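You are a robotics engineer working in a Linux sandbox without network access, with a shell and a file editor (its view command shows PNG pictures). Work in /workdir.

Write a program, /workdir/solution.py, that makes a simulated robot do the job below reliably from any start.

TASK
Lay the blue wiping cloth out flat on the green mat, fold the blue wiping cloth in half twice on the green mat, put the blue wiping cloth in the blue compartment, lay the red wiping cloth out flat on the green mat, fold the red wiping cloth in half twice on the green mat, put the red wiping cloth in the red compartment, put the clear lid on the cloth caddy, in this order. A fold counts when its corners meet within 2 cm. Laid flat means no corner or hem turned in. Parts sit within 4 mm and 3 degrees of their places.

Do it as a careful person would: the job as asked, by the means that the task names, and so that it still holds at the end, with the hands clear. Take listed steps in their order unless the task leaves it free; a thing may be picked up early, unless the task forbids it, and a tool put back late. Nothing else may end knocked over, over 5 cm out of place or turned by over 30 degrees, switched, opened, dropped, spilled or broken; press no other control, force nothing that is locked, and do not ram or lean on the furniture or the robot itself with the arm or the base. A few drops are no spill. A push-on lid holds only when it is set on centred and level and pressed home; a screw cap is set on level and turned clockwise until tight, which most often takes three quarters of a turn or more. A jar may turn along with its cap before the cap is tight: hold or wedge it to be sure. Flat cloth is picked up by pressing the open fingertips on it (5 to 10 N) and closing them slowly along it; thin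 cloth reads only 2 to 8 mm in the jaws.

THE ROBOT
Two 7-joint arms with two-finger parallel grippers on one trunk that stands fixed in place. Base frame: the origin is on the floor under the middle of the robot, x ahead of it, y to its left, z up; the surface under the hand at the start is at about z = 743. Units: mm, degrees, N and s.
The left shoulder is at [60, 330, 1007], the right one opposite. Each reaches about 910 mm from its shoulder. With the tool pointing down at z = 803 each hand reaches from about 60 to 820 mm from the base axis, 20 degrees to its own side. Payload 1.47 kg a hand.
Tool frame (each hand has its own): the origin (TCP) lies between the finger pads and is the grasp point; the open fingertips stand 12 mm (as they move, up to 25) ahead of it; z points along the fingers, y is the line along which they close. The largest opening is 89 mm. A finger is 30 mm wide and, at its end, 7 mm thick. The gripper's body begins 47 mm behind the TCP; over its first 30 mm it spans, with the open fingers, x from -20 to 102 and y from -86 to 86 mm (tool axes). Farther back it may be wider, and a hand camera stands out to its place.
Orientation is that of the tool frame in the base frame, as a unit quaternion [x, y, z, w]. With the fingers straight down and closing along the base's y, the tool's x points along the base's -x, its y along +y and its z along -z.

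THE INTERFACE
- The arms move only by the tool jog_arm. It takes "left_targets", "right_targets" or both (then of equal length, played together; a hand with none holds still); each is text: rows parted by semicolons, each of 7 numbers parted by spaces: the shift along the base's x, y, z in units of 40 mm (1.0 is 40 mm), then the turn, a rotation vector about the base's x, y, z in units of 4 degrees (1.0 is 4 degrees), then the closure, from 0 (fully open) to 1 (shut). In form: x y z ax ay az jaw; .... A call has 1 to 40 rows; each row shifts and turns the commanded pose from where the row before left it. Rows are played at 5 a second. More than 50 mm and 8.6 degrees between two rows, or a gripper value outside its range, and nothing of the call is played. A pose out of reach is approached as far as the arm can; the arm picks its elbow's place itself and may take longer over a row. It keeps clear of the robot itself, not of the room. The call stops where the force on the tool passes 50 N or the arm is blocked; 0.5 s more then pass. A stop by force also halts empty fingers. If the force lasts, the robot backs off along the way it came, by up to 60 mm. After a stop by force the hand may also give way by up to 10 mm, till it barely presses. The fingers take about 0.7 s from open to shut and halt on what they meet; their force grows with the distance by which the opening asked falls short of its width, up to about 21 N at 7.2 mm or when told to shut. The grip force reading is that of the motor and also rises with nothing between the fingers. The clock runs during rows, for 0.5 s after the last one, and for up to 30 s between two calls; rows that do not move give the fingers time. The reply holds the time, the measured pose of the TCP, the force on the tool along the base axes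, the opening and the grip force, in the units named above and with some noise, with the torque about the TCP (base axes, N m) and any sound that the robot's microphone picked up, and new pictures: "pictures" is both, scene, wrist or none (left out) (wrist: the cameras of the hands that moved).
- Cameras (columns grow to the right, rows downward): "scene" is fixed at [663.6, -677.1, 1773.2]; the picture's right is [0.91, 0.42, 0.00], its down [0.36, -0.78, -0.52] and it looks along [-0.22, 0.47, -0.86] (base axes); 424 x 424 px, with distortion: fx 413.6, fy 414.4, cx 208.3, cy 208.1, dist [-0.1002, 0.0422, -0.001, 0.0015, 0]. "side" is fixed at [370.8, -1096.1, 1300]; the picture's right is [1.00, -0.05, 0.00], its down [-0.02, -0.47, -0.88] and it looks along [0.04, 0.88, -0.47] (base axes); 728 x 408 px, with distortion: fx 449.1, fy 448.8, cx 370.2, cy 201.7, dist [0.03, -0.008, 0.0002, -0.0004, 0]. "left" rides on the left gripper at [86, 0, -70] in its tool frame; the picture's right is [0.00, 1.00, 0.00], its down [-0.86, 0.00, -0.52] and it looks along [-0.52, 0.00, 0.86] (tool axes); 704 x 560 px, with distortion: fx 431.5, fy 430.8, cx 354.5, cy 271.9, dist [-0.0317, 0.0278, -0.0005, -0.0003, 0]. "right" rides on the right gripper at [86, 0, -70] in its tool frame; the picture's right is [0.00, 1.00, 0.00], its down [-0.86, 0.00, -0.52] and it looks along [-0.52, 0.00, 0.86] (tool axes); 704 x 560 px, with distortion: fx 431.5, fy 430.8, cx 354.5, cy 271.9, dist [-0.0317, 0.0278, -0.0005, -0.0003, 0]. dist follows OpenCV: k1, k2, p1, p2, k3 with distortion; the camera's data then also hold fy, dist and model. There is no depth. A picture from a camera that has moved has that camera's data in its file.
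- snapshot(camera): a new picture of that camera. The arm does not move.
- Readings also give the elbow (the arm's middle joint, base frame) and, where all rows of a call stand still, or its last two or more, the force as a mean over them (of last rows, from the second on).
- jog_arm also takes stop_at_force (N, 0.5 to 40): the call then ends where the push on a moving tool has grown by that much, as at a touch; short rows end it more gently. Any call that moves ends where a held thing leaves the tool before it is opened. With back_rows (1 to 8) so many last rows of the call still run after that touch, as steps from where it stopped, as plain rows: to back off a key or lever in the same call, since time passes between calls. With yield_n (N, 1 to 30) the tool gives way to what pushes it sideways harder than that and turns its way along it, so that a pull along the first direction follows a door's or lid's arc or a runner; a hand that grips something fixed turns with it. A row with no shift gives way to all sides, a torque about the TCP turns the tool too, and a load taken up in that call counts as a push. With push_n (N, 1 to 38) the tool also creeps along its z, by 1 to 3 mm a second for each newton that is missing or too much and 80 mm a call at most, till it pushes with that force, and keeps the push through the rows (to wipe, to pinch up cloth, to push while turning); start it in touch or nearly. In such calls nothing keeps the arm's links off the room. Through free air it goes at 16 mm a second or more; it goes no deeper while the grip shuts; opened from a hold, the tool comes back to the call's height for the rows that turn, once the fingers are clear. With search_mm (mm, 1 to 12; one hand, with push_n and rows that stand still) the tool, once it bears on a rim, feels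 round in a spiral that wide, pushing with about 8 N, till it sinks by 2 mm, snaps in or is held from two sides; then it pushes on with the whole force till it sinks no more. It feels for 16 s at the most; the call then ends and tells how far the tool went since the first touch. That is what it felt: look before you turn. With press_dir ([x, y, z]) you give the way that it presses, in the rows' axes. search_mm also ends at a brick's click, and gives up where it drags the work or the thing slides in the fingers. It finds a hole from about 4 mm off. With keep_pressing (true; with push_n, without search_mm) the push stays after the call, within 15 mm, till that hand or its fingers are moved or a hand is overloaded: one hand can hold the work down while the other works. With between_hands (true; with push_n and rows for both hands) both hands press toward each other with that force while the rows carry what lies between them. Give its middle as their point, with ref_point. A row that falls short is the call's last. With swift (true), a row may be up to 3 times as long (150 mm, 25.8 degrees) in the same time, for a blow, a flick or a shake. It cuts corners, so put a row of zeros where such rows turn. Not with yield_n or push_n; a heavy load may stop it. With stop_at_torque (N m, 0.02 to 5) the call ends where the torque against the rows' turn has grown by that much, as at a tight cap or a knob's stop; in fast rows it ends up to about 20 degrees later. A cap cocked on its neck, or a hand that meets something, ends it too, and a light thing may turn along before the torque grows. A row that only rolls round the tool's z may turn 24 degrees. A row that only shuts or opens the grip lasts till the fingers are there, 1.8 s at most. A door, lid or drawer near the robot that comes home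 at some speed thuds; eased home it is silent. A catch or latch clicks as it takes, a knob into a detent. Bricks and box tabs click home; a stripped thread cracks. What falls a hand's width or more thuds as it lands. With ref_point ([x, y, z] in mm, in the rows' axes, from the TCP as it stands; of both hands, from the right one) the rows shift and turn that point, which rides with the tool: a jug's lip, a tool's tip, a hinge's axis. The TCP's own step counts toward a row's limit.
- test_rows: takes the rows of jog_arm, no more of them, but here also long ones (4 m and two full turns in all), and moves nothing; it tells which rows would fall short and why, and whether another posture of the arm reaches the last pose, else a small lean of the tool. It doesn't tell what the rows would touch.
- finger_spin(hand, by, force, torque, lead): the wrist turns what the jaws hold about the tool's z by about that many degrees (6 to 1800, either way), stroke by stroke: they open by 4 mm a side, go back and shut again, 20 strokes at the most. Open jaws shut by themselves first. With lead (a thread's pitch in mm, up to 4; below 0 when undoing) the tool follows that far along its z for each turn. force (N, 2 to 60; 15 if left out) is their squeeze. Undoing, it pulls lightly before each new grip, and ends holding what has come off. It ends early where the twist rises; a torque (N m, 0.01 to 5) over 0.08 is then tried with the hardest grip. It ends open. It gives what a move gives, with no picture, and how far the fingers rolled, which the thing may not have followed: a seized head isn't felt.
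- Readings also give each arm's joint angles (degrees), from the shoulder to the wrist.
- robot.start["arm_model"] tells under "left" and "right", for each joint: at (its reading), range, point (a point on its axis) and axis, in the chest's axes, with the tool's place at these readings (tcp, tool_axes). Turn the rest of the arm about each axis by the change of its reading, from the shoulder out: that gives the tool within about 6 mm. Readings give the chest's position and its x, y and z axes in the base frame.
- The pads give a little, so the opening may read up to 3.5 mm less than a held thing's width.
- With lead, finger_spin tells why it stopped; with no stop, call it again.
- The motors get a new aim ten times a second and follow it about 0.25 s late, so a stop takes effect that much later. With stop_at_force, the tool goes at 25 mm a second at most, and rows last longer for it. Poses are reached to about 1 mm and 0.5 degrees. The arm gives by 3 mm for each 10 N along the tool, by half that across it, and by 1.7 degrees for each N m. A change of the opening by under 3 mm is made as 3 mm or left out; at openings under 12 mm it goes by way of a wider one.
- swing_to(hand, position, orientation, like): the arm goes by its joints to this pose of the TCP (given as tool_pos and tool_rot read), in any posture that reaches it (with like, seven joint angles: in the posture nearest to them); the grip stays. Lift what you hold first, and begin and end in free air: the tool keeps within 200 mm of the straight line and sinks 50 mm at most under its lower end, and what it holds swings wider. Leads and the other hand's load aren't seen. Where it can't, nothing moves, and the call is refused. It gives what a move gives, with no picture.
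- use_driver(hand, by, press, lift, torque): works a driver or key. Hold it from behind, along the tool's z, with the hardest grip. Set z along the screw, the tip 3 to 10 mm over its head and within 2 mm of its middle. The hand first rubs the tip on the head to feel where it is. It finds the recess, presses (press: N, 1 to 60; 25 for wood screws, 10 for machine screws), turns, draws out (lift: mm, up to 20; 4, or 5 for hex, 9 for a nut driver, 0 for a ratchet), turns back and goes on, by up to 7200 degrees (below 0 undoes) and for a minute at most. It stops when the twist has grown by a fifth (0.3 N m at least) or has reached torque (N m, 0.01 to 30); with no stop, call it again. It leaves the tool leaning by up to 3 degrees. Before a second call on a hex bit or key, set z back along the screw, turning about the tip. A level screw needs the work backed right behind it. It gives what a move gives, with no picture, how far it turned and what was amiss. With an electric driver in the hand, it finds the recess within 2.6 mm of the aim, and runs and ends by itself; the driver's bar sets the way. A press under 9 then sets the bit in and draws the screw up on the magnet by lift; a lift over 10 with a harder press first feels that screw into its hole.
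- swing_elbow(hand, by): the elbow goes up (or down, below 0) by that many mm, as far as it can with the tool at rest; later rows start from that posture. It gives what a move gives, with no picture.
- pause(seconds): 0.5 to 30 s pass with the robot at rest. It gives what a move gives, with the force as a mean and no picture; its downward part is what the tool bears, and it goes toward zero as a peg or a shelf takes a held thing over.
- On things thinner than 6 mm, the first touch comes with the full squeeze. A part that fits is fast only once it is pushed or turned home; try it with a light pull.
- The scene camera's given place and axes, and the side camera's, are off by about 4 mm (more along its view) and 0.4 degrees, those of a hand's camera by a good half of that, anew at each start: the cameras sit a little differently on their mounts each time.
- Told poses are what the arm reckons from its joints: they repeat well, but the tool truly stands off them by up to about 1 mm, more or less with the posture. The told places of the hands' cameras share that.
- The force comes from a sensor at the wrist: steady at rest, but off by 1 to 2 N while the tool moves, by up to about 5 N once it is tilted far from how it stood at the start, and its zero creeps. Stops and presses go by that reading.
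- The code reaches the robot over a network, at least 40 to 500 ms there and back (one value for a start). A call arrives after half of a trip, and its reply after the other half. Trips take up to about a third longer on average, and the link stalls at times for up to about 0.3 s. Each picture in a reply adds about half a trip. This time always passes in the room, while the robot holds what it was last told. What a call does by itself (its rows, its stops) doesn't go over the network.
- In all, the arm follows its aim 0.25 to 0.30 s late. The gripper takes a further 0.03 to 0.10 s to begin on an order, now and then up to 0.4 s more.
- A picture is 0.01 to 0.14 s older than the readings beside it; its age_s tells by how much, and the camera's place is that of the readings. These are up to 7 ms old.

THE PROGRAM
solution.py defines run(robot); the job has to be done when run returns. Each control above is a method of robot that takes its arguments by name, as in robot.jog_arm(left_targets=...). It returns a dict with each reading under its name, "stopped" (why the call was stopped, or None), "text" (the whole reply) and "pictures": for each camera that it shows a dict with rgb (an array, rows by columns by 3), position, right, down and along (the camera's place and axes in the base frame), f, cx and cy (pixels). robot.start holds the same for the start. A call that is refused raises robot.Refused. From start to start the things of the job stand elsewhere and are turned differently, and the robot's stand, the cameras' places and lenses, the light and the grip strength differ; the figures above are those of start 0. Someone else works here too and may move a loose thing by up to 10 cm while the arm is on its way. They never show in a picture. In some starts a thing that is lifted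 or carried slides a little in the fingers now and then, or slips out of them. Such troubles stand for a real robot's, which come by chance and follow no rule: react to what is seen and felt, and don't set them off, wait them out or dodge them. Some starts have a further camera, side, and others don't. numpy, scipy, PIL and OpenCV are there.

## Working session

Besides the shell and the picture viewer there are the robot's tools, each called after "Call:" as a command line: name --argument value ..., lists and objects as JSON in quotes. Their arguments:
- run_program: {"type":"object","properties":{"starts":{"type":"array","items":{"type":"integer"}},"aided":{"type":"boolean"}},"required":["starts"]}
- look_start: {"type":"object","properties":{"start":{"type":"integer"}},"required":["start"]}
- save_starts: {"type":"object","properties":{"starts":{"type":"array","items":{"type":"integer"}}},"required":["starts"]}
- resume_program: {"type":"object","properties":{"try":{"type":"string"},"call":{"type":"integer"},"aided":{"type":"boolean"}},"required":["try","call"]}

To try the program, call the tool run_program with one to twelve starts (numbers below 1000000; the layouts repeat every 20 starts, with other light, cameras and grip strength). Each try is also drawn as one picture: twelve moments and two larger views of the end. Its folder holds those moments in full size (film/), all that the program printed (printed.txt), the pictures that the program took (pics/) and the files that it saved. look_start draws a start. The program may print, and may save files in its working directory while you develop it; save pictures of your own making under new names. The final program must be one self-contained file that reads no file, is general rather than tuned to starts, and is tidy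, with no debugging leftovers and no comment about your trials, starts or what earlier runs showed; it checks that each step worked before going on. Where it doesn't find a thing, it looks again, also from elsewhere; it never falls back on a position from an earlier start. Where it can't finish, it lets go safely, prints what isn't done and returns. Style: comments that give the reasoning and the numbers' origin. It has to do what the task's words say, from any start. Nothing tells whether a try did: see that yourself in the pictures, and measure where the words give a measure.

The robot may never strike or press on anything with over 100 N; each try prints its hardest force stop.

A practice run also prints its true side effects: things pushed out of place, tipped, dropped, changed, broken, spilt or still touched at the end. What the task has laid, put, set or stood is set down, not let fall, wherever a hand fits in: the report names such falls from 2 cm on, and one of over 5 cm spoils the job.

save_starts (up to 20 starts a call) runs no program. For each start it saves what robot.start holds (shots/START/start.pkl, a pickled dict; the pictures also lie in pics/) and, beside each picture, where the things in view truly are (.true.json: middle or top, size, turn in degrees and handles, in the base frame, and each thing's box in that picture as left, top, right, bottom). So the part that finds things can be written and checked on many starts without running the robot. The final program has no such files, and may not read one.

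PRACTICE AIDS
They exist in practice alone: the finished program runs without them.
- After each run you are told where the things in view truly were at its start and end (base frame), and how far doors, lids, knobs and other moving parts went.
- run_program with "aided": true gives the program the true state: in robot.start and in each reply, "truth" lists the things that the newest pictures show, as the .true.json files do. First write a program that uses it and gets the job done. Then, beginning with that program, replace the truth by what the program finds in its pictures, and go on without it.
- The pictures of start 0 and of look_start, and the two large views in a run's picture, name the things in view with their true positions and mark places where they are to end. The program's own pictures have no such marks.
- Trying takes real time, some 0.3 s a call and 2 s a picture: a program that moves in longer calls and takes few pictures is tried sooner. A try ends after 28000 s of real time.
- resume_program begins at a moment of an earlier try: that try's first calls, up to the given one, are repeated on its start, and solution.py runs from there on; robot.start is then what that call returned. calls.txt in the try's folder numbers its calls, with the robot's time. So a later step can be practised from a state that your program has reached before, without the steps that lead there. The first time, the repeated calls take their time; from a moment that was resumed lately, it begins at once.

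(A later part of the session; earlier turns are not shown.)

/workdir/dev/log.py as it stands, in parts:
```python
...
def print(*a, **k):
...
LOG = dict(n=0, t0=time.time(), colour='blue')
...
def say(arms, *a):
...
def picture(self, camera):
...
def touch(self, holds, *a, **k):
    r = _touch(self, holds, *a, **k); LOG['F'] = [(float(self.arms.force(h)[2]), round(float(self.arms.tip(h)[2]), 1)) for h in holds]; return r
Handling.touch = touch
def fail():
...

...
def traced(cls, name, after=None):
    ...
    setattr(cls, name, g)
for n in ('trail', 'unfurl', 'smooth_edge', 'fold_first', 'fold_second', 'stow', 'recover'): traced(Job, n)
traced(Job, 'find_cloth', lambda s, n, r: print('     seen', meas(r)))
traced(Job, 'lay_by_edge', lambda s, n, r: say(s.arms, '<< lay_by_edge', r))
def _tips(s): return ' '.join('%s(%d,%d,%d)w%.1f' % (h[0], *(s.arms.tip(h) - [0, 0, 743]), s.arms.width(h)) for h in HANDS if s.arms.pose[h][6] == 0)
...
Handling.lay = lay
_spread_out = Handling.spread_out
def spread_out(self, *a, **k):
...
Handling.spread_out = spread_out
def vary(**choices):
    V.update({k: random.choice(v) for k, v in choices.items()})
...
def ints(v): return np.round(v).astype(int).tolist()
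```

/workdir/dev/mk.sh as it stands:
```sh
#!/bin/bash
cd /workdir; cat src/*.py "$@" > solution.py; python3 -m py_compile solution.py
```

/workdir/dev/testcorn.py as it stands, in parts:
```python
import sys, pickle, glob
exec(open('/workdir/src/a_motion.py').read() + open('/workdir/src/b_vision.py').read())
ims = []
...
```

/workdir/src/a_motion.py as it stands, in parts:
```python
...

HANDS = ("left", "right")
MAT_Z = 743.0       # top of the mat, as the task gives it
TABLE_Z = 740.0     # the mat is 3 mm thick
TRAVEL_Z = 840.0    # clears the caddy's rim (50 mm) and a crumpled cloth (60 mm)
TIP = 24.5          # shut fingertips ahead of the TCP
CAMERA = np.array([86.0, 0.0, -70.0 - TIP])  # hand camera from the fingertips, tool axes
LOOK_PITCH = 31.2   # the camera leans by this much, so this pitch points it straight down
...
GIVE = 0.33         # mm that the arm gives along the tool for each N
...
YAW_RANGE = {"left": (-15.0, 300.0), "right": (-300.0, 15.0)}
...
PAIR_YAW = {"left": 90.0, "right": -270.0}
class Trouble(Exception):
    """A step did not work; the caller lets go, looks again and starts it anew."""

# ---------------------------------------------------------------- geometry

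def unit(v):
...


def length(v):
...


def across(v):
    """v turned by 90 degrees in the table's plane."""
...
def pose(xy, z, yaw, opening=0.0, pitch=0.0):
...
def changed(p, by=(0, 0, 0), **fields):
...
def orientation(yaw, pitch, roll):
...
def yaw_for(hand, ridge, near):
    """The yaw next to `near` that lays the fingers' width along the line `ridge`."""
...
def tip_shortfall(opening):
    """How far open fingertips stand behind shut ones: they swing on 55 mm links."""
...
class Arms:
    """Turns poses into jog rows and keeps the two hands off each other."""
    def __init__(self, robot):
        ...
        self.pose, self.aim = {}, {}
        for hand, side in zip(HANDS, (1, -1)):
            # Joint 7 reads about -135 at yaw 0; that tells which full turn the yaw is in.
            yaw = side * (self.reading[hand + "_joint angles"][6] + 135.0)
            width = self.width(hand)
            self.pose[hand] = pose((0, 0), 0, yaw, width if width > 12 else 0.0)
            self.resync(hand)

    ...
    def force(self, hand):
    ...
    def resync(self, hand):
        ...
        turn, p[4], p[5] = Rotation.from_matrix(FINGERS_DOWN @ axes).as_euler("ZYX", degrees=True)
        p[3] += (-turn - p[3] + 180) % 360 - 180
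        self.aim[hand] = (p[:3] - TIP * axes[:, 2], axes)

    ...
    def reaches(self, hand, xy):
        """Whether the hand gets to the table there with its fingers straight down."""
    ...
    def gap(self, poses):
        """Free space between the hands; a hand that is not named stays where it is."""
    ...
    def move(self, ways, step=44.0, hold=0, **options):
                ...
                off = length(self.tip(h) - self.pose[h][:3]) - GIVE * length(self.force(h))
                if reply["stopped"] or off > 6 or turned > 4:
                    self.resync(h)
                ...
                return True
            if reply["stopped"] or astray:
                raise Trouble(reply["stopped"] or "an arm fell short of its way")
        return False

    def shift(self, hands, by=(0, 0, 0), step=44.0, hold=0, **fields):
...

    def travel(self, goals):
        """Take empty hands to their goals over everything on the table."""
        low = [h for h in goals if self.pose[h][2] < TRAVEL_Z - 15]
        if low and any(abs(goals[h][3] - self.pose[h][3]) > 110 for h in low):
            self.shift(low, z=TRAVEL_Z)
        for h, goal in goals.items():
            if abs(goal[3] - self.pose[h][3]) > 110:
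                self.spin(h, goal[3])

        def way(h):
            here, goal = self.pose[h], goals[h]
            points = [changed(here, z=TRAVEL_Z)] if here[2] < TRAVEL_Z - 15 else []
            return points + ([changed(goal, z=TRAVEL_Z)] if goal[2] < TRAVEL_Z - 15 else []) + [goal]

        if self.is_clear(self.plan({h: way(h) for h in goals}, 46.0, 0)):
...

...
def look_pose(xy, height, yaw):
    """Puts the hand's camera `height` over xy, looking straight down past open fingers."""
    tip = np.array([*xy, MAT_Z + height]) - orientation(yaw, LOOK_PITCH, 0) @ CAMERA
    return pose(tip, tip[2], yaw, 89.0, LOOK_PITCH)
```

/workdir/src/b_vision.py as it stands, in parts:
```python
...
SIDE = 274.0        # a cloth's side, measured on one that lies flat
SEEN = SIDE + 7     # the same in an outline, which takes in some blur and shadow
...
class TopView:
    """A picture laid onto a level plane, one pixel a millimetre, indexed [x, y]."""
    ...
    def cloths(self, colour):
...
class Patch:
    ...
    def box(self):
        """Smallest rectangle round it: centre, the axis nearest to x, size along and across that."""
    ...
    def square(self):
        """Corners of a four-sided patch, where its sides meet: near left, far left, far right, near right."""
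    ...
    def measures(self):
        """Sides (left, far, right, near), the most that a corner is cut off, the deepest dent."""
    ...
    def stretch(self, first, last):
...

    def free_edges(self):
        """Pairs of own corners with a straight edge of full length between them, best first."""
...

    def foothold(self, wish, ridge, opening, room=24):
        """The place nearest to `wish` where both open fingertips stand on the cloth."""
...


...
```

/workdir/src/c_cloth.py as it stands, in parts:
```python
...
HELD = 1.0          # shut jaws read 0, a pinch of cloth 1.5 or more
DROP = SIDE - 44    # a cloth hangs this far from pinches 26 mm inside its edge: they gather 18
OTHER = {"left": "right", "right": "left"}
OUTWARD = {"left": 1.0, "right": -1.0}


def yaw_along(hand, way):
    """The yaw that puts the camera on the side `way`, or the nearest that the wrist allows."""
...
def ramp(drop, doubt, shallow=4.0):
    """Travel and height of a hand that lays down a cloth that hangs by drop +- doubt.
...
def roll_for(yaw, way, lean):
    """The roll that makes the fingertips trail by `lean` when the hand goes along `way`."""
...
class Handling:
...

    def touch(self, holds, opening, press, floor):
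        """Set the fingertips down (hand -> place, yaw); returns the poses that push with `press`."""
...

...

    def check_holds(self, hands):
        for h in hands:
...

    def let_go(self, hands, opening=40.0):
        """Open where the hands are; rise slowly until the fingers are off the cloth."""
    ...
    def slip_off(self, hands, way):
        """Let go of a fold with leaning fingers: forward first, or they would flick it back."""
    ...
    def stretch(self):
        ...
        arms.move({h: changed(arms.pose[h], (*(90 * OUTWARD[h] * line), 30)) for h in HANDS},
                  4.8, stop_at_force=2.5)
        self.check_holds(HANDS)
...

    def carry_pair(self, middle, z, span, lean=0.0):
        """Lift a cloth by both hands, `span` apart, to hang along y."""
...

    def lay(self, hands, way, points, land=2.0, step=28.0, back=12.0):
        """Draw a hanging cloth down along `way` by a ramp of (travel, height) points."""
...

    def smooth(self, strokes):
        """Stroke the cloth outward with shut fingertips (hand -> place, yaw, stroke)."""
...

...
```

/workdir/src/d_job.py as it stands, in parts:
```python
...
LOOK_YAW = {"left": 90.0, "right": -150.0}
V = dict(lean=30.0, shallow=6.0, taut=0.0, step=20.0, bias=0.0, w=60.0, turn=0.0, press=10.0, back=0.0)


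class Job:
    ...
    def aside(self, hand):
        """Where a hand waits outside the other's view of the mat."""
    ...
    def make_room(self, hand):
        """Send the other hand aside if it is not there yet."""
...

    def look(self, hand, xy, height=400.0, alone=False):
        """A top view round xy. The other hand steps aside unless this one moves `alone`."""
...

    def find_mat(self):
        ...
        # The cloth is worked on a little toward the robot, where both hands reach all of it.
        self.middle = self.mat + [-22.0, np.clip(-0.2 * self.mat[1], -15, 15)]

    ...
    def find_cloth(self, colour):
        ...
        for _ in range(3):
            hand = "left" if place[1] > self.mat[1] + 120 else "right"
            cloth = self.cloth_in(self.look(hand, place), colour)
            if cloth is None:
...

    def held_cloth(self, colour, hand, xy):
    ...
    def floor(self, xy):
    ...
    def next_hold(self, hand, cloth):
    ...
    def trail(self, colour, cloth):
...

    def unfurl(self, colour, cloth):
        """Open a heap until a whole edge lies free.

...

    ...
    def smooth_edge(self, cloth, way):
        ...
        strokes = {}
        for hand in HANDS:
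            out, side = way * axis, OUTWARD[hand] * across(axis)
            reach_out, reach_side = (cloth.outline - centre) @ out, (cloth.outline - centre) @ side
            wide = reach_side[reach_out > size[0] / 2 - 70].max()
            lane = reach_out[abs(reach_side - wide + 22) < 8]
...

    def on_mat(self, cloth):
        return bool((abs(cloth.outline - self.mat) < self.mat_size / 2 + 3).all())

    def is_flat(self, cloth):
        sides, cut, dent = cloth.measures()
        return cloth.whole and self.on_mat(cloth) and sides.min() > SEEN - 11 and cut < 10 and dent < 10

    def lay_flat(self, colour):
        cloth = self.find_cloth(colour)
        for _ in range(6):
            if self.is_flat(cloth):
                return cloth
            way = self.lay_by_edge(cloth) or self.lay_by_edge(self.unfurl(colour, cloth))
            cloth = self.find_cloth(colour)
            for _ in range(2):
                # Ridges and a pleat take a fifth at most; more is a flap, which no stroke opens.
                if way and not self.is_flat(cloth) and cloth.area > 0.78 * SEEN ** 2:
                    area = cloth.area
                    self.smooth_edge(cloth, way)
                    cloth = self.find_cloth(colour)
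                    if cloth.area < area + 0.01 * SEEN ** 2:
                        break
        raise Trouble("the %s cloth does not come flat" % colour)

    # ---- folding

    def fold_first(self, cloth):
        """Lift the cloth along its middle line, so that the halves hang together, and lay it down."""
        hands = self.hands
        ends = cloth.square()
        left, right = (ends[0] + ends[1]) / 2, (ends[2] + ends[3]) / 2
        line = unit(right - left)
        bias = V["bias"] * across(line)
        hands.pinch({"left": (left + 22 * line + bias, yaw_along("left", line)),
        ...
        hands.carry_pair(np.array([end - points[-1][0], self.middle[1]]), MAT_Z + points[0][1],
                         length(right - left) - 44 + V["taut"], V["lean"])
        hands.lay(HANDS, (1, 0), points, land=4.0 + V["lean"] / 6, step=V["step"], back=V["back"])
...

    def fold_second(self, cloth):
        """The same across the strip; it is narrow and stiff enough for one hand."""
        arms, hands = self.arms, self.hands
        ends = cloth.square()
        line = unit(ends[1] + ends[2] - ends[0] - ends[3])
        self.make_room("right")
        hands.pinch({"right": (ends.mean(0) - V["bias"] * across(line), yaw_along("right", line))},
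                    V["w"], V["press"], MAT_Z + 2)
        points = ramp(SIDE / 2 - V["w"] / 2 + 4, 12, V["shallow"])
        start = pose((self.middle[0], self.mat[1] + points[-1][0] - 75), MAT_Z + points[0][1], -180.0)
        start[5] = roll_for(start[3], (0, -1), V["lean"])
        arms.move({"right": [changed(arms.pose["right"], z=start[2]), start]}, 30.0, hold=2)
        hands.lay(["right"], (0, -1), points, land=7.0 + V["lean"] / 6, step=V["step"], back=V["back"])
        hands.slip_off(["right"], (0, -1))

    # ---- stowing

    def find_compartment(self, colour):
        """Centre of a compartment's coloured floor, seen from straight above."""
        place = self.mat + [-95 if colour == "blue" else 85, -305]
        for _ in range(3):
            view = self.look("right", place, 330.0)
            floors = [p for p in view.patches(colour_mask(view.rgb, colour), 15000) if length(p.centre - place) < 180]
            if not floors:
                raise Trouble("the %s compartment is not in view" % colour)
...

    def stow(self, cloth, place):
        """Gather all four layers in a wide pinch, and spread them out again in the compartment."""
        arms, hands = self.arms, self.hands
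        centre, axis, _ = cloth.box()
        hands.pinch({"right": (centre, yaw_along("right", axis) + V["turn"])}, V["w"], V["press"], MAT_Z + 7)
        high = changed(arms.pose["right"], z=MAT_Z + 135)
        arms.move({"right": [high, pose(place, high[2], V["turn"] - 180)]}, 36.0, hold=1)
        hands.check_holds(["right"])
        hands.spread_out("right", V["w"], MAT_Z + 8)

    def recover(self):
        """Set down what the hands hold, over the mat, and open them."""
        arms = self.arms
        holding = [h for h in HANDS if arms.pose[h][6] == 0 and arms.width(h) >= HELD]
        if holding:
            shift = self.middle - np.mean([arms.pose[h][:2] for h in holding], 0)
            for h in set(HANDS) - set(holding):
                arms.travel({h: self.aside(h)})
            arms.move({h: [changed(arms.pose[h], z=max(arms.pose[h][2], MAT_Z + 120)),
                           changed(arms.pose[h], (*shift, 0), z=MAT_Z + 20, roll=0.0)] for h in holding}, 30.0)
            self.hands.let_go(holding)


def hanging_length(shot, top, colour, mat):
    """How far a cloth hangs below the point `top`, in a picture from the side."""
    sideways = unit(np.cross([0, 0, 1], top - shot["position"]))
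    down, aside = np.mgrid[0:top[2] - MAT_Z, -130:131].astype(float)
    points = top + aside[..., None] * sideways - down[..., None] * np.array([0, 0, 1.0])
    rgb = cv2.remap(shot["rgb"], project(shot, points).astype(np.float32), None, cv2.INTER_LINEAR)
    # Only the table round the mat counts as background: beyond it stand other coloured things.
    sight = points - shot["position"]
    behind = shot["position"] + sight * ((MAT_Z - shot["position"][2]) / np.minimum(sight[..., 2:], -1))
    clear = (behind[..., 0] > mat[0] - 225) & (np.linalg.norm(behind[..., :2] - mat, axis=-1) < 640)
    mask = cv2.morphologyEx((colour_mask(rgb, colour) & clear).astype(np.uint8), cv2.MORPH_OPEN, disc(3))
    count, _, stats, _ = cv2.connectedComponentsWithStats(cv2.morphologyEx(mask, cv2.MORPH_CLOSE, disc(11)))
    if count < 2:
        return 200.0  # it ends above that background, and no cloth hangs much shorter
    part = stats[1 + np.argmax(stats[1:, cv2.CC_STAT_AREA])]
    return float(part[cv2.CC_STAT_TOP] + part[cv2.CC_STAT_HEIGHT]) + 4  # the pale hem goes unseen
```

```bash
cd /workdir; python3 - <<'E'
p='src/a_motion.py'; s=open(p).read()
s=s.replace('''                if reply["stopped"] or off > 6 or turned > 4:''','''                if reply["stopped"] or off > 6 or turned > 4 or "push_n" in options:''')
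s=s.replace('''            if reply["stopped"] or astray:
                raise Trouble(reply["stopped"] or "an arm fell short of its way")
        return False
''','''            if reply["stopped"]:
                raise Trouble(reply["stopped"])
            if astray:
                raise FellShort("an arm fell short of its way")
        return False
''')
s=s.replace('''# ---------------------------------------------------------------- geometry
''','''class FellShort(Trouble):
    """An arm met a joint's limit or its own body."""


# ---------------------------------------------------------------- geometry
''')
s=s.replace('''        for hand, side in zip(HANDS, (1, -1)):
            # Joint 7 reads about -135 at yaw 0; that tells which full turn the yaw is in.
            yaw = side * (self.reading[hand + "_joint angles"][6] + 135.0)
            width = self.width(hand)
            self.pose[hand] = pose((0, 0), 0, yaw, width if width > 12 else 0.0)
''','''        for hand in HANDS:
            width = self.width(hand)
            self.pose[hand] = pose((0, 0), 0, 0, width if width > 12 else 0.0)
''')
s=s.replace('''        p[3] += (-turn - p[3] + 180) % 360 - 180
''','''        # Joint 7 reads about -135 at yaw 0; that tells which full turn the yaw is in.
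        rough = OUTWARD[hand] * (self.reading[hand + "_joint angles"][6] + 135.0)
        p[3] = rough + (-turn - rough + 180) % 360 - 180
''')
s=s.replace('''HANDS = ("left", "right")
''','''HANDS = ("left", "right")
OTHER = {"left": "right", "right": "left"}
OUTWARD = {"left": 1.0, "right": -1.0}
''')
s=s.replace('''    def travel(self, goals):
        """Take empty hands to their goals over everything on the table."""
''','''    def travel(self, goals):
        """Take empty hands to their goals; an arm that falls short tries on from where it got."""
        for last in (False, False, True):
            try:
                return self.travel_once(goals)
            except FellShort:
                if last:
                    raise

    def travel_once(self, goals):
        """Go over everything on the table, or straight if the goal is close by."""
''')
s=s.replace('''            here, goal = self.pose[h], goals[h]
            points =''','''            here, goal = self.pose[h], goals[h]
            if length((goal - here)[:4]) < 25:
                return [goal]
            points =''')
s=s.replace('''    """Puts the hand's camera `height` over xy, looking straight down past open fingers."""
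    tip = np.array([*xy, MAT_Z + height]) - orientation(yaw, LOOK_PITCH, 0) @ CAMERA
''','''    """Puts the hand's camera `height` over xy, looking straight down past open fingers."""
    # The fingers stand in one side of the picture; the shift moves xy away from them.
    xy = np.asarray(xy) + 0.09 * height * np.array([np.cos(np.radians(yaw)), np.sin(np.radians(yaw))])
    tip = np.array([*xy, MAT_Z + height]) - orientation(yaw, LOOK_PITCH, 0) @ CAMERA
''')
open(p,'w').write(s)

p='src/b_vision.py'; s=open(p).read()
a=s.index('    def free_edges('); b=s.index('    def foothold(')
s=s[:a]+'''    def hems(self):
        """Long straight runs of the outline from an own corner: (doubt, first end, last end)."""
        corners, found = self.corners(), []
        for corner in corners:
            for sense in (1, -1) if corner.doubt < 5.5 else ():
                points = self.stretch(corner.index, corner.index + sense * int(SEEN + 25))
                hidden = self.hidden[(corner.index + sense * np.arange(len(points))) % len(self.hidden)]
                run = 0
                for k in range(60, len(points), 4):
                    bow = abs((points[:k] - points[0]) @ across(unit(points[k] - points[0]))).max()
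                    bend = unit(points[k] - points[k - 12]) @ unit(points[k] - points[0])
                    if bow > 16 or bend < 0.8 or hidden[k]:
                        break
                    run = k
                end, doubt = points[run], 7.0
                for other in corners:
                    if length(other.place - points[run]) < 14:
                        end, doubt = other.place, min(other.doubt, 7.0)
                missing = SEEN - length(end - corner.place)
                if -14 < missing < 75:
                    found.append((corner.doubt + doubt + abs(missing) / 7, *(corner.place, end)[::sense]))
        return found

'''+s[b:]
open(p,'w').write(s)

p='src/c_cloth.py'; s=open(p).read()
s=s.replace('''OTHER = {"left": "right", "right": "left"}
OUTWARD = {"left": 1.0, "right": -1.0}
''','')
s=s.replace("DROP = SIDE - 44    # a cloth hangs this far from pinches 26 mm inside its edge: they gather 18","DROP = SIDE - 40    # a cloth hangs this far from pinches 22 mm inside its edge: they gather 18")
a=s.index('    def touch('); b=s.index('    def check_holds(')
s=s[:a]+'''    def touch(self, holds, opening, press, floor, pitch=0.0):
        """Set the fingertips down (hand -> place, yaw); returns poses that push by `press` (hand -> N)."""
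        arms = self.arms
        # Fingertips on cloth stand 2 mm over what it lies on; pitched ones stand on a corner.
        floor += 2 + 15 * abs(np.sin(np.radians(pitch)))
        arms.travel({h: pose(xy, floor + 12, yaw, opening, pitch) for h, (xy, yaw) in holds.items()})
        zero = {h: arms.force(h)[2] for h in holds}
        down = {h: changed(arms.pose[h], z=floor - tip_shortfall(opening) - GIVE * press[h]) for h in holds}
        for _ in range(5):
            arms.move(down, 8.0, hold=1)
            push = {h: arms.force(h)[2] - zero[h] for h in holds}
            down = {h: changed(down[h], (0, 0, GIVE * (f - press[h]) - 0.7 * (f < 1))) for h, f in push.items()}
            if all(max(1.0, press[h] / 3) <= f <= press[h] + 6 for h, f in push.items()):
                return down
        raise Trouble("the fingertips do not come to rest on the cloth")

    def pinch(self, holds, opening=36.0, press=4.0, floor=MAT_Z, pitch=0.0):
        """Press the open fingertips on the cloth, close them along it, and lift a little.

        A narrow, light pinch takes the top layer alone; a wide, firm one takes all layers.
        """
        ways = {}
        for h, p in self.touch(holds, opening, dict.fromkeys(holds, press), floor, pitch).items():
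            # Openings under 12 mm go by way of a wider one, so the steps end at 13. The
            # slight turns keep the rows at their pace, and z follows the fingers' swing.
            widths = [*np.linspace(opening, 13, int(opening / 9)), 0, 0, 0]
            way = [changed(p, (0, 0, tip_shortfall(opening) - tip_shortfall(w)), opening=w,
                           yaw=p[3] + 0.6 * (k % 2)) for k, w in enumerate(widths, 1)]
            ways[h] = way + [changed(way[-1], (0, 0, up)) for up in (8, 20)]
        self.arms.move(ways)
        self.check_holds(holds)

'''+s[b:]
s=s.replace("4.8, stop_at_force=2.5)","4.8, stop_at_force=V[\"pull\"])")
a=s.index('    def carry_pair('); b=s.index('    def lay(')
s=s[:a]+'''    def carry_pair(self, middle, z, span, yaws=None, lean=0.0):
        """Lift a cloth by both hands, `span` apart, to hang along y.

        The hands turn with the line between them, unless their yaws are given.
        """
        arms = self.arms
        left, right = arms.pose["left"][:2], arms.pose["right"][:2]
        here, turn = (left + right) / 2, np.arctan2(*(left - right))
        yaws = yaws or {h: arms.pose[h][3] + np.degrees(turn) for h in HANDS}
        # Closer than 200 mm the left camera would meet the right hand, so the left leans away.
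        pitch = {"left": np.clip(0.6 * (200 - span), 0, 28) * np.sign(180 - yaws["left"]), "right": 0.0}
        ways = {h: [] for h in HANDS}
        for part, rise in ((0.0, 0.08), (0.25, 0.5), (0.5, 0.75), (0.75, 0.92), (1.0, 1.0)):
            line = np.array([np.sin(turn * (1 - part)), np.cos(turn * (1 - part))])
            for h in HANDS:
                p = arms.pose[h]
                to = pose(here + part * (middle - here) + OUTWARD[h] * span / 2 * line, p[2] + rise * (z - p[2]),
                          p[3] + part * (yaws[h] - p[3]), 0.0, min(1.0, 0.5 + rise) * pitch[h])
                ways[h].append(changed(to, roll=part * roll_for(yaws[h], (1, 0), lean)))
        arms.move(ways, 46.0, hold=1)
        self.check_holds(HANDS)

'''+s[b:]
a=s.index('    def smooth(')
s=s[:a]+'''    def stroke(self, hand, start, stroke, pin):
        """Stroke the cloth outward with shut fingertips while the other hand pins it down."""
        arms, other = self.arms, OTHER[hand]
        yaws = {h: yaw_for(h, across(stroke), 90 * OUTWARD[h]) for h in HANDS}
        down = self.touch({hand: (start, yaws[hand]), other: (pin, yaws[other])}, 0.0,
                          {hand: 3.0, other: 9.0}, MAT_Z + 1)
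        arms.move(down)
        # The stack under the fingertips gets thinner on the way, so the robot keeps the push up.
        arms.move({hand: changed(down[hand], (*stroke, 0))}, 7.0, push_n=V["wipe"])
        arms.shift(HANDS, (0, 0, 30))
'''
open(p,'w').write(s)

p='src/d_job.py'; s=open(p).read()
s=s.replace('''V = dict(lean=30.0, shallow=6.0, taut=0.0, step=20.0, bias=0.0, w=60.0, turn=0.0, press=10.0, back=0.0)
''','''V = dict(lean=0.0, shallow=5.0, taut=0.0, step=24.0, bias=0.0, w=60.0, out=2.0, press=10.0, back=0.0, pull=3.5, wipe=4.0)
OPEN = 0.72 * SEEN ** 2  # ridges and a pleat cover up a quarter at most; more is a flap
''')
s=s.replace("def look(self, hand, xy, height=400.0, alone=False):","def look(self, hand, xy, height=420.0, alone=False):")
s=s.replace("self.middle = self.mat + [-22.0, np.clip(-0.2 * self.mat[1], -15, 15)]","self.middle = self.mat + [-12.0, np.clip(-0.1 * self.mat[1], -8, 8)]")
s=s.replace("            hand = \"left\" if place[1] > self.mat[1] + 120 else \"right\"\n","            hand = \"left\" if place[1] > self.mat[1] + 120 else \"right\"\n")
a=s.index('    def unfurl('); b=s.index('    def on_mat(')
s=s[:a]+'''    def lay_pair(self, way, points, span, yaws=None, step=34.0):
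        """Lay a cloth from both hands so that it would lie in the middle of the mat."""
        # The way begins no nearer than 185 mm, where the hands would meet the arms' feet.
        start = max(self.middle[0] + (80 - points[-1][0]) * way, 185.0)
        self.hands.carry_pair(np.array([start, self.middle[1]]), MAT_Z + points[0][1], span, yaws)
        self.hands.lay(HANDS, (way, 0), points, step=step)

    def unfurl(self, colour, cloth):
        """Open a heap so that a hem lies free.

        Drawn out by one corner, it ends in the opposite one. Laid down from these two it is
        a triangle, whose tip is a third corner; from that and its neighbour it falls open.
        """
        arms, hands = self.arms, self.hands
        cloth, self.released = self.trail(colour, cloth), None
        for hand, way in (("right", 1), ("left", -1), ("right", 1)):
            hold = self.next_hold(hand, cloth)
            if hold is None:
                break
            hands.pinch({hand: hold}, floor=self.floor(hold[0]))
            span = hands.stretch()
            print("span %.0f" % span)
            if span < 150:
                raise Trouble("the hands hold the cloth too near together")
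            # Pinches at the ends of an edge are 230 apart, those across the cloth 290 or more.
            diagonal = span > 255
            self.lay_pair(way, ramp(172, 24) if diagonal else ramp(DROP - 12, 14), span, PAIR_YAW)
            if not diagonal:
                break
            free = OTHER[hand]
            self.released = arms.pose[free][:2]
            hands.let_go([free])
            cloth = self.held_cloth(colour, free, self.middle + [-20 * way, 40 * OUTWARD[free]])
        hands.let_go([h for h in HANDS if arms.pose[h][6] == 0])

    def hem_holds(self, cloth):
        """The best two pinches on one hem, and the side (1 far, -1 near) that it has to go to."""
        arms, options = self.arms, []
        for doubt, first, last in cloth.hems():
            edge = unit(last - first)
            spots = [cloth.foothold(end + 20 * s * edge + 26 * across(edge), edge, 36.0, 40)
                     for end, s in ((first, 1), (last, -1))]
            # The cloth has to trail on the side that it lies on now, or the held hem turns over.
            for way in (1, -1):
                spot = dict(zip(("right", "left"), spots[::way]))
                turn = np.degrees(np.arctan2(*(way * edge)))
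                if abs(turn) > 105 or not all(arms.reaches(h, spot[h]) for h in HANDS):
                    continue
                for rank, ends in enumerate(((90, -270), (90, -90), (270, -90), (270, -270))):
                    yaws = {h: end - turn for h, end in zip(HANDS, ends)}
                    if (all(YAW_RANGE[h][0] <= yaws[h] <= YAW_RANGE[h][1] for h in HANDS)
                            and arms.gap({h: pose(spot[h], MAT_Z, yaws[h], 36.0) for h in HANDS}) > 10):
                        options.append((doubt + abs(turn) / 45 + rank / 4, {h: (spot[h], yaws[h]) for h in HANDS}, way))
        return min(options, key=lambda o: o[0])[1:] if options else (None, None)

    def lay_by_hem(self, holds, way):
        """Take a hem by both ends and lay the cloth down anew; the rest falls open."""
        self.hands.pinch(holds, press=5.0, floor=min(self.floor(xy) for xy, _ in holds.values()))
        self.lay_pair(way, ramp(DROP, 9), length(holds["left"][0] - holds["right"][0]) - 1, step=26.0)
        self.hands.let_go(HANDS)

    def smooth(self, cloth, way):
        """Stroke out the pleat that the pinches have left along the hem on side `way`."""
        centre, axis, size = cloth.box()
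        for hand in HANDS:
            out, side = way * axis, OUTWARD[hand] * across(axis)
            reach_out, reach_side = (cloth.outline - centre) @ out, (cloth.outline - centre) @ side
            wide = reach_side[reach_out > size[0] / 2 - 70].max()
            lane = reach_out[abs(reach_side - wide + 22) < 8]
            if (lane > 0).any() and (lane < 0).any():
                far, near = np.median(lane[lane > 0]), np.median(lane[lane < 0])
                # The stroke is as long as that side is short; beyond that the fingertips slip.
                short = SEEN - (far - near)
                if short > 6:
                    start = centre + (far - 11) * out + (wide - 21) * side
                    self.hands.stroke(hand, start, min(short + 6, 70) * out, start - 165 * out - 25 * side)

'''+s[b:]
a=s.index('    def is_flat('); b=s.index('    # ---- folding')
s=s[:a]+'''    def is_flat(self, cloth):
        sides, cut, dent = cloth.measures()
        return cloth.whole and self.on_mat(cloth) and sides.min() > SEEN - 13 and cut < 11 and dent < 14

    def lay_flat(self, colour):
        cloth, misses = self.find_cloth(colour), 0
        for _ in range(8):
            if self.is_flat(cloth):
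                return cloth
            holds, way = self.hem_holds(cloth)
            if holds is None or misses > 1:
                self.unfurl(colour, cloth)
                cloth, misses = self.find_cloth(colour), 0
                continue
            self.lay_by_hem(holds, way)
            self.places[colour] = self.middle
            cloth = self.find_cloth(colour)
            misses += cloth.area < OPEN
            for _ in range(2):
                if cloth.area > OPEN and not self.is_flat(cloth):
                    area = cloth.area
                    self.smooth(cloth, way)
                    cloth = self.find_cloth(colour)
                    if cloth.area < area + 0.01 * SEEN ** 2:
                        break
        if not self.is_flat(cloth):
            raise Trouble("the %s cloth does not come flat" % colour)
        return cloth

'''+s[b:]
s=s.replace('''length(right - left) - 44 + V["taut"], V["lean"])''','''length(right - left) - 44 + V["taut"], lean=V["lean"])''')
a=s.index('    def fold_second('); b=s.index('    # ---- stowing')
s=s[:a]+'''    def fold_second(self, cloth):
        """The same across the strip. The hands lean apart to find room so close together."""
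        arms, hands = self.arms, self.hands
        ends = cloth.square()
        far, near = (ends[1] + ends[2]) / 2, (ends[0] + ends[3]) / 2
        line = unit(far - near)
        # The far end goes to the hand whose shoulder is nearer.
        side = dict(zip(HANDS, (1, -1) if self.mat[1] > 20 else (-1, 1)))
        middle, half = (far + near) / 2 - V["bias"] * across(line), length(far - near) / 2 - 29
        holds = {h: (middle + s * half * line, yaw_along(h, s * line)) for h, s in side.items()}
        arms.travel({h: pose(xy + 70 * side[h] * line, TRAVEL_Z, yaw, V["w"], -20.0) for h, (xy, yaw) in holds.items()})
        hands.pinch(holds, V["w"], V["press"], MAT_Z + 2, -20.0)
        points = ramp(SIDE / 2 - V["w"] / 2 + 7, 9, V["shallow"])
        start, ways = np.array([middle[0], self.mat[1] + points[-1][0] - 60]), {}
        for h, s in side.items():
            top = pose(start + [s * (half + V["taut"] / 2), 0], MAT_Z + points[0][1], yaw_along(h, (s, 0)), 0.0, -20.0)
            ways[h] = [changed(arms.pose[h], z=top[2]), changed(top, roll=roll_for(top[3], (0, -1), V["lean"]))]
        arms.move(ways, 32.0, hold=1)
        hands.check_holds(HANDS)
        hands.lay(HANDS, (0, -1), points, land=12.0 + V["lean"] / 6, step=V["step"], back=V["back"])
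        hands.slip_off(HANDS, (0, -1))
        arms.move({h: changed(arms.pose[h], (60 * s, 0, 30)) for h, s in side.items()})

'''+s[b:]
a=s.index('    def stow('); b=s.index('def hanging_length')
s=s[:a]+'''    def stow(self, cloth, place):
        """Take the packet by its last fold and draw it over the rim into the compartment."""
        arms, hands = self.arms, self.hands
        ends = cloth.square()
        back, hem = (ends[2] + ends[3]) / 2, (ends[0] + ends[1]) / 2
        line = unit(ends[2] - ends[3])
        self.make_room("right")
        hands.pinch({"right": (back + (V["w"] / 2 - V["out"]) * across(line), yaw_along("right", line))},
                    V["w"], V["press"], MAT_Z + 4)
        tail = length(hem - back) - V["w"] + V["out"]
        wall, end = place + [0, 88], tail + 18
        way = [pose(wall - [0, u], MAT_Z + z, -180.0) for u, z in
               ((-55, tail + 25), (0, tail + 8), (0.4 * tail, 46 + 0.35 * tail), (0.8 * tail, 60),
                (end - 6, 42), (end + 4, 24), (end + 4, 11))]
        arms.move({"right": [changed(arms.pose["right"], z=way[0][2]), way[0]]}, 30.0, hold=1)
        hands.check_holds(["right"])
        arms.move({"right": way[1:]}, 16.0)
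        hands.check_holds(["right"])
        arms.move({"right": [changed(way[-1], (0, -u, up), opening=20.0) for u, up in ((1, 0), (3, 1), (12, 6), (14, 30), (10, 110))]})

    def recover(self):
        """Set down what the hands hold, over the mat, and open them."""
        arms = self.arms
        holding = [h for h in HANDS if arms.pose[h][6] == 0 and arms.width(h) >= HELD]
        for h in set(HANDS) - set(holding):
            if arms.pose[h][2] < TRAVEL_Z - 15:
                self.hands.let_go([h])
            arms.travel({h: self.aside(h)})
        if holding:
            here = np.mean([arms.pose[h][:3] for h in holding], 0)
            # Going down on a slope draws the cloth out long instead of heaping it up.
            shift = self.middle - here[:2]
            shift += unit(shift) * np.clip(here[2] - MAT_Z - length(shift), 0, 100)
            arms.move({h: changed(arms.pose[h], (*shift, 0), z=MAT_Z + 14, roll=0.0) for h in holding}, 30.0)
            self.hands.let_go(holding)


'''+s[b:]
open(p,'w').write(s)

p='dev/log.py'; s=open(p).read()
s=s.replace("('trail', 'unfurl', 'smooth_edge', 'fold_first', 'fold_second', 'stow', 'recover')","('unfurl', 'smooth', 'fold_first', 'fold_second', 'stow', 'recover')")
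s=s.replace("traced(Job, 'lay_by_edge', lambda s, n, r: say(s.arms, '<< lay_by_edge', r))","traced(Job, 'lay_by_hem', lambda s, n, r: say(s.arms, '<< lay_by_hem'))\ntraced(Job, 'hem_holds', lambda s, n, r: print('     hem way', r[1]))")
a=s.index('_spread_out ='); b=s.index('def vary')
s=s[:a]+'''_move = Arms.move
class Late(BaseException): pass
def move(self, ways, *a, **k):
    if time.time() - LOG['t0'] > LOG.get('cap', 1e9): raise Late
    try: return _move(self, ways, *a, **k)
    except FellShort:
        print('SHORT', {h: (ints(np.atleast_2d(w)[-1]), ints(self.pose[h]), ints(self.reading[h + '_joint angles'])) for h, w in ways.items()}, self.reading['text'][:300].replace('\\n', ' ')); raise
Arms.move = move
'''+s[b:]
s=s.replace("[(float(self.arms.force(h)[2]), round(float(self.arms.tip(h)[2]), 1)) for h in holds]","[(float(self.arms.force(h)[2]), round(float(self.arms.tip(h)[2]) - 743, 1)) for h in holds]")
open(p,'w').write(s)
E
cat > dev/t5.py <<'E'

def run(robot):
    job = Job(robot); arms = job.arms; hands = job.hands
    job.find_mat()
    J = lambda tag: print(tag, 'gap %.0f' % arms.gap({}), *[ints(arms.reading[h + '_joint angles']) for h in HANDS], [ints(arms.force(h)) for h in HANDS])
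    def attempt(tag, f):
        try: f(); J(tag)
        except Exception: print(tag); fail()
    m = job.middle; Z = MAT_Z + 40
    pair = lambda x, z, s=230: {h: pose((x, m[1] + OUTWARD[h] * s / 2), z, PAIR_YAW[h]) for h in HANDS}
    for x0 in (167, 185):
        attempt('pair', lambda: arms.travel(pair(m[0], 900)))
        attempt('near', lambda: arms.move(pair(x0, 983, 200)))
        attempt('far', lambda: arms.move(pair(x0 + 375, Z, 200)))
        attempt('look', lambda: arms.travel({'left': look_pose(m + [-20, 40], 380, 90)}))
        attempt('p130', lambda: arms.travel({'left': pose(job.mat + [-59, 34], Z, 130, 36)}))
        attempt('look', lambda: arms.travel({'left': look_pose(m + [-20, 40], 380, 90)}))
        attempt('p241', lambda: arms.travel({'left': pose(job.mat + [-35, -20], Z, 241, 36)}))
        job.look('right', m)
    for way in (1, -1):
        for hand in HANDS:
            st = m + [way * 95, 118 * OUTWARD[hand]]
            attempt('stroke %d %s' % (way, hand), lambda: arms.travel({hand: pose(st, Z, 90 * OUTWARD[hand]), OTHER[hand]: pose(st - [165 * way, 25 * OUTWARD[hand]], Z, -90 * OUTWARD[hand])}))
        job.look('right', m)
    side = dict(zip(HANDS, (1, -1) if job.mat[1] > 20 else (-1, 1)))
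    c = np.array([np.clip(500, job.mat[0] - 35, job.mat[0] + 45) - 45, m[1]])
    P = lambda half, dy, z, w, lean=0: {h: changed(pose(c + [s * half, dy], z, yaw_along(h, (s, 0)), w, -20.0), roll=roll_for(yaw_along(h, (s, 0)), (0, -1), lean)) for h, s in side.items()}
    attempt('f2a', lambda: arms.travel(P(110, 0, 840, 60)))
    attempt('f2b', lambda: arms.travel(P(40, 0, Z, 60)))
    arms.picture('scene')
    attempt('f2c', lambda: arms.move(P(40, 165, 866, 0, 20)))
    attempt('f2d', lambda: arms.move(P(40, -90, Z, 0, 20)))
    attempt('f2e', lambda: arms.move(P(100, -90, Z + 70, 0, 20)))
    attempt('look', lambda: job.look('right', m))
E
dev/mk.sh dev/log.py dev/t5.py; python3 - <<'E'
import glob, pickle
exec(''.join(open(f).read() for f in sorted(glob.glob('/workdir/src/*.py'))))
for f in ['020_start1/k_06','020_start1/k_07','020_start1/k_08','020_start9/k_05','020_start0/k_06','020_start5/k_09','020_start2/k_06','020_start6/k_06','020_start15/k_07','020_start0/k_02']:
    shot,t,tips,col,_ = pickle.load(open('runs/%s.pkl'%f,'rb'))
    v=TopView(shot,t['centre'][:2]); P=min(v.cloths(col),key=lambda p:length(p.centre-t['centre'][:2]))
    print(f, t['lies_open'], [(round(d,1), a.round().tolist(), b.round().tolist()) for d,a,b in sorted(P.hems(),key=lambda h:h[0])][:3])
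E
```

```text
020_start1/k_06 0.84 [(np.float64(1.6), [540.0, -117.0], [569.0, 160.0]), (np.float64(1.6), [540.0, -117.0], [569.0, 160.0]), (np.float64(11.6), [305.0, -99.0], [540.0, -117.0])]
020_start1/k_07 0.82 [(np.float64(3.6), [376.0, 174.0], [378.0, -102.0]), (np.float64(3.6), [376.0, 174.0], [378.0, -102.0]), (np.float64(5.7), [603.0, -105.0], [601.0, 179.0])]
020_start1/k_08 0.79 [(np.float64(4.3), [440.0, 173.0], [442.0, -101.0]), (np.float64(4.3), [440.0, 173.0], [442.0, -101.0]), (np.float64(7.7), [667.0, -105.0], [666.0, 183.0])]
020_start9/k_05 0.77 [(np.float64(13.0), [373.0, 90.0], [441.0, -141.0]), (np.float64(17.7), [577.0, 131.0], [373.0, 90.0])]
020_start0/k_06 0.44 [(np.float64(13.5), [277.0, -98.0], [458.0, 48.0]), (np.float64(13.5), [277.0, -98.0], [458.0, 48.0])]
020_start5/k_09 0.45 [(np.float64(16.0), [387.0, -51.0], [534.0, -242.0])]
020_start2/k_06 0.84 [(np.float64(2.5), [470.0, -126.0], [517.0, 149.0]), (np.float64(2.5), [470.0, -126.0], [517.0, 149.0]), (np.float64(16.2), [255.0, -91.0], [470.0, -126.0])]
020_start6/k_06 0.81 [(np.float64(5.8), [517.0, -159.0], [560.0, 108.0]), (np.float64(5.8), [517.0, -159.0], [560.0, 108.0])]
020_start15/k_07 0.55 [(np.float64(17.9), [408.0, -73.0], [520.0, 115.0])]
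020_start0/k_02 0.29 []
```

Call:
run_program --starts '[5,12,4]' --aided true

```text
start 5: the program ran to its end; ended at 124 s after 55 calls; force stops 0; side effects: none; picture: runs/021_start5/film.png
truly, at the start (base frame, mm): blue wiping cloth middle [346.0, 195.0, 759.0], its own corners [[327.0, 291.0, 742.0], [310.0, 200.0, 741.0], [291.0, 136.0, 754.0], [440.0, 225.0, 741.0]], 27% lying open; green mat top [439.0, -55.0, 743.0], turned -90.0 degrees; blue compartment top [343.0, -360.0, 744.0], turned -90.0 degrees; red wiping cloth middle [567.0, 252.0, 757.0], its own corners [[482.0, 272.0, 756.0], [549.0, 259.0, 741.0], [542.0, 180.0, 754.0], [548.0, 350.0, 741.0]], 28% lying open; red compartment top [524.0, -360.0, 744.0], turned -90.0 degrees; clear lid middle [407.0, -617.0, 758.0], turned -91.0 degrees; cloth caddy middle [434.0, -360.0, 765.0], turned -90.0 degrees
truly, at the end (base frame, mm): blue wiping cloth middle [346.0, 195.0, 759.0], its own corners [[327.0, 291.0, 742.0], [310.0, 200.0, 741.0], [291.0, 136.0, 754.0], [440.0, 225.0, 741.0]], 27% lying open; green mat top [439.0, -55.0, 743.0], turned -90.0 degrees; blue compartment top [343.0, -360.0, 744.0], turned -90.0 degrees; red wiping cloth middle [567.0, 252.0, 757.0], its own corners [[482.0, 272.0, 756.0], [549.0, 259.0, 741.0], [542.0, 180.0, 754.0], [548.0, 350.0, 741.0]], 28% lying open; red compartment top [524.0, -360.0, 744.0], turned -90.0 degrees; clear lid middle [407.0, -617.0, 758.0], turned -91.0 degrees; cloth caddy middle [434.0, -360.0, 765.0], turned -90.0 degrees

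start 12: the program ran to its end; ended at 118 s after 47 calls; force stops 0; side effects: none; picture: runs/021_start12/film.png
truly, at the start (base frame, mm): blue wiping cloth middle [376.0, 362.0, 759.0], its own corners [[345.0, 463.0, 741.0], [335.0, 367.0, 741.0], [344.0, 269.0, 744.0], [462.0, 399.0, 741.0]], 30% lying open; green mat top [439.0, 145.0, 743.0], turned -90.0 degrees; blue compartment top [344.0, -160.0, 744.0], turned -90.0 degrees; red wiping cloth middle [606.0, 490.0, 761.0], its own corners [[511.0, 478.0, 768.0], [571.0, 473.0, 741.0], [582.0, 427.0, 772.0], [568.0, 596.0, 741.0]], 26% lying open; red compartment top [525.0, -160.0, 744.0], turned -90.0 degrees; clear lid middle [500.0, -418.0, 758.0], turned -88.0 degrees; cloth caddy middle [434.0, -160.0, 765.0], turned -90.0 degrees
truly, at the end (base frame, mm): blue wiping cloth middle [376.0, 362.0, 759.0], its own corners [[345.0, 463.0, 741.0], [335.0, 367.0, 741.0], [344.0, 269.0, 744.0], [462.0, 399.0, 741.0]], 30% lying open; green mat top [439.0, 145.0, 743.0], turned -90.0 degrees; blue compartment top [344.0, -160.0, 744.0], turned -90.0 degrees; red wiping cloth middle [606.0, 490.0, 761.0], its own corners [[511.0, 478.0, 768.0], [571.0, 473.0, 741.0], [582.0, 427.0, 772.0], [568.0, 596.0, 741.0]], 26% lying open; red compartment top [525.0, -160.0, 744.0], turned -90.0 degrees; clear lid middle [500.0, -418.0, 758.0], turned -88.0 degrees; cloth caddy middle [434.0, -160.0, 765.0], turned -90.0 degrees

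start 4: the program ran to its end; ended at 84 s after 40 calls; force stops 0; side effects: none; picture: runs/021_start4/film.png
truly, at the start (base frame, mm): blue wiping cloth middle [440.0, 383.0, 759.0], its own corners [[444.0, 487.0, 741.0], [427.0, 390.0, 741.0], [369.0, 328.0, 743.0], [533.0, 374.0, 741.0]], 27% lying open; green mat top [539.0, 145.0, 743.0], turned -90.0 degrees; blue compartment top [443.0, -160.0, 744.0], turned -90.0 degrees; red wiping cloth middle [751.0, 495.0, 757.0], its own corners [[664.0, 463.0, 755.0], [734.0, 455.0, 741.0], [844.0, 410.0, 741.0], [742.0, 634.0, 741.0]], 35% lying open; red compartment top [624.0, -160.0, 744.0], turned -90.0 degrees; clear lid middle [584.0, -417.0, 758.0], turned -86.0 degrees; cloth caddy middle [534.0, -160.0, 765.0], turned -90.0 degrees
truly, at the end (base frame, mm): blue wiping cloth middle [440.0, 383.0, 759.0], its own corners [[444.0, 487.0, 741.0], [427.0, 390.0, 741.0], [369.0, 328.0, 743.0], [533.0, 374.0, 741.0]], 27% lying open; green mat top [539.0, 145.0, 743.0], turned -90.0 degrees; blue compartment top [443.0, -160.0, 744.0], turned -90.0 degrees; red wiping cloth middle [751.0, 495.0, 757.0], its own corners [[664.0, 463.0, 755.0], [734.0, 455.0, 741.0], [844.0, 410.0, 741.0], [742.0, 634.0, 741.0]], 35% lying open; red compartment top [624.0, -160.0, 744.0], turned -90.0 degrees; clear lid middle [584.0, -417.0, 758.0], turned -86.0 degrees; cloth caddy middle [534.0, -160.0, 765.0], turned -90.0 degrees
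```

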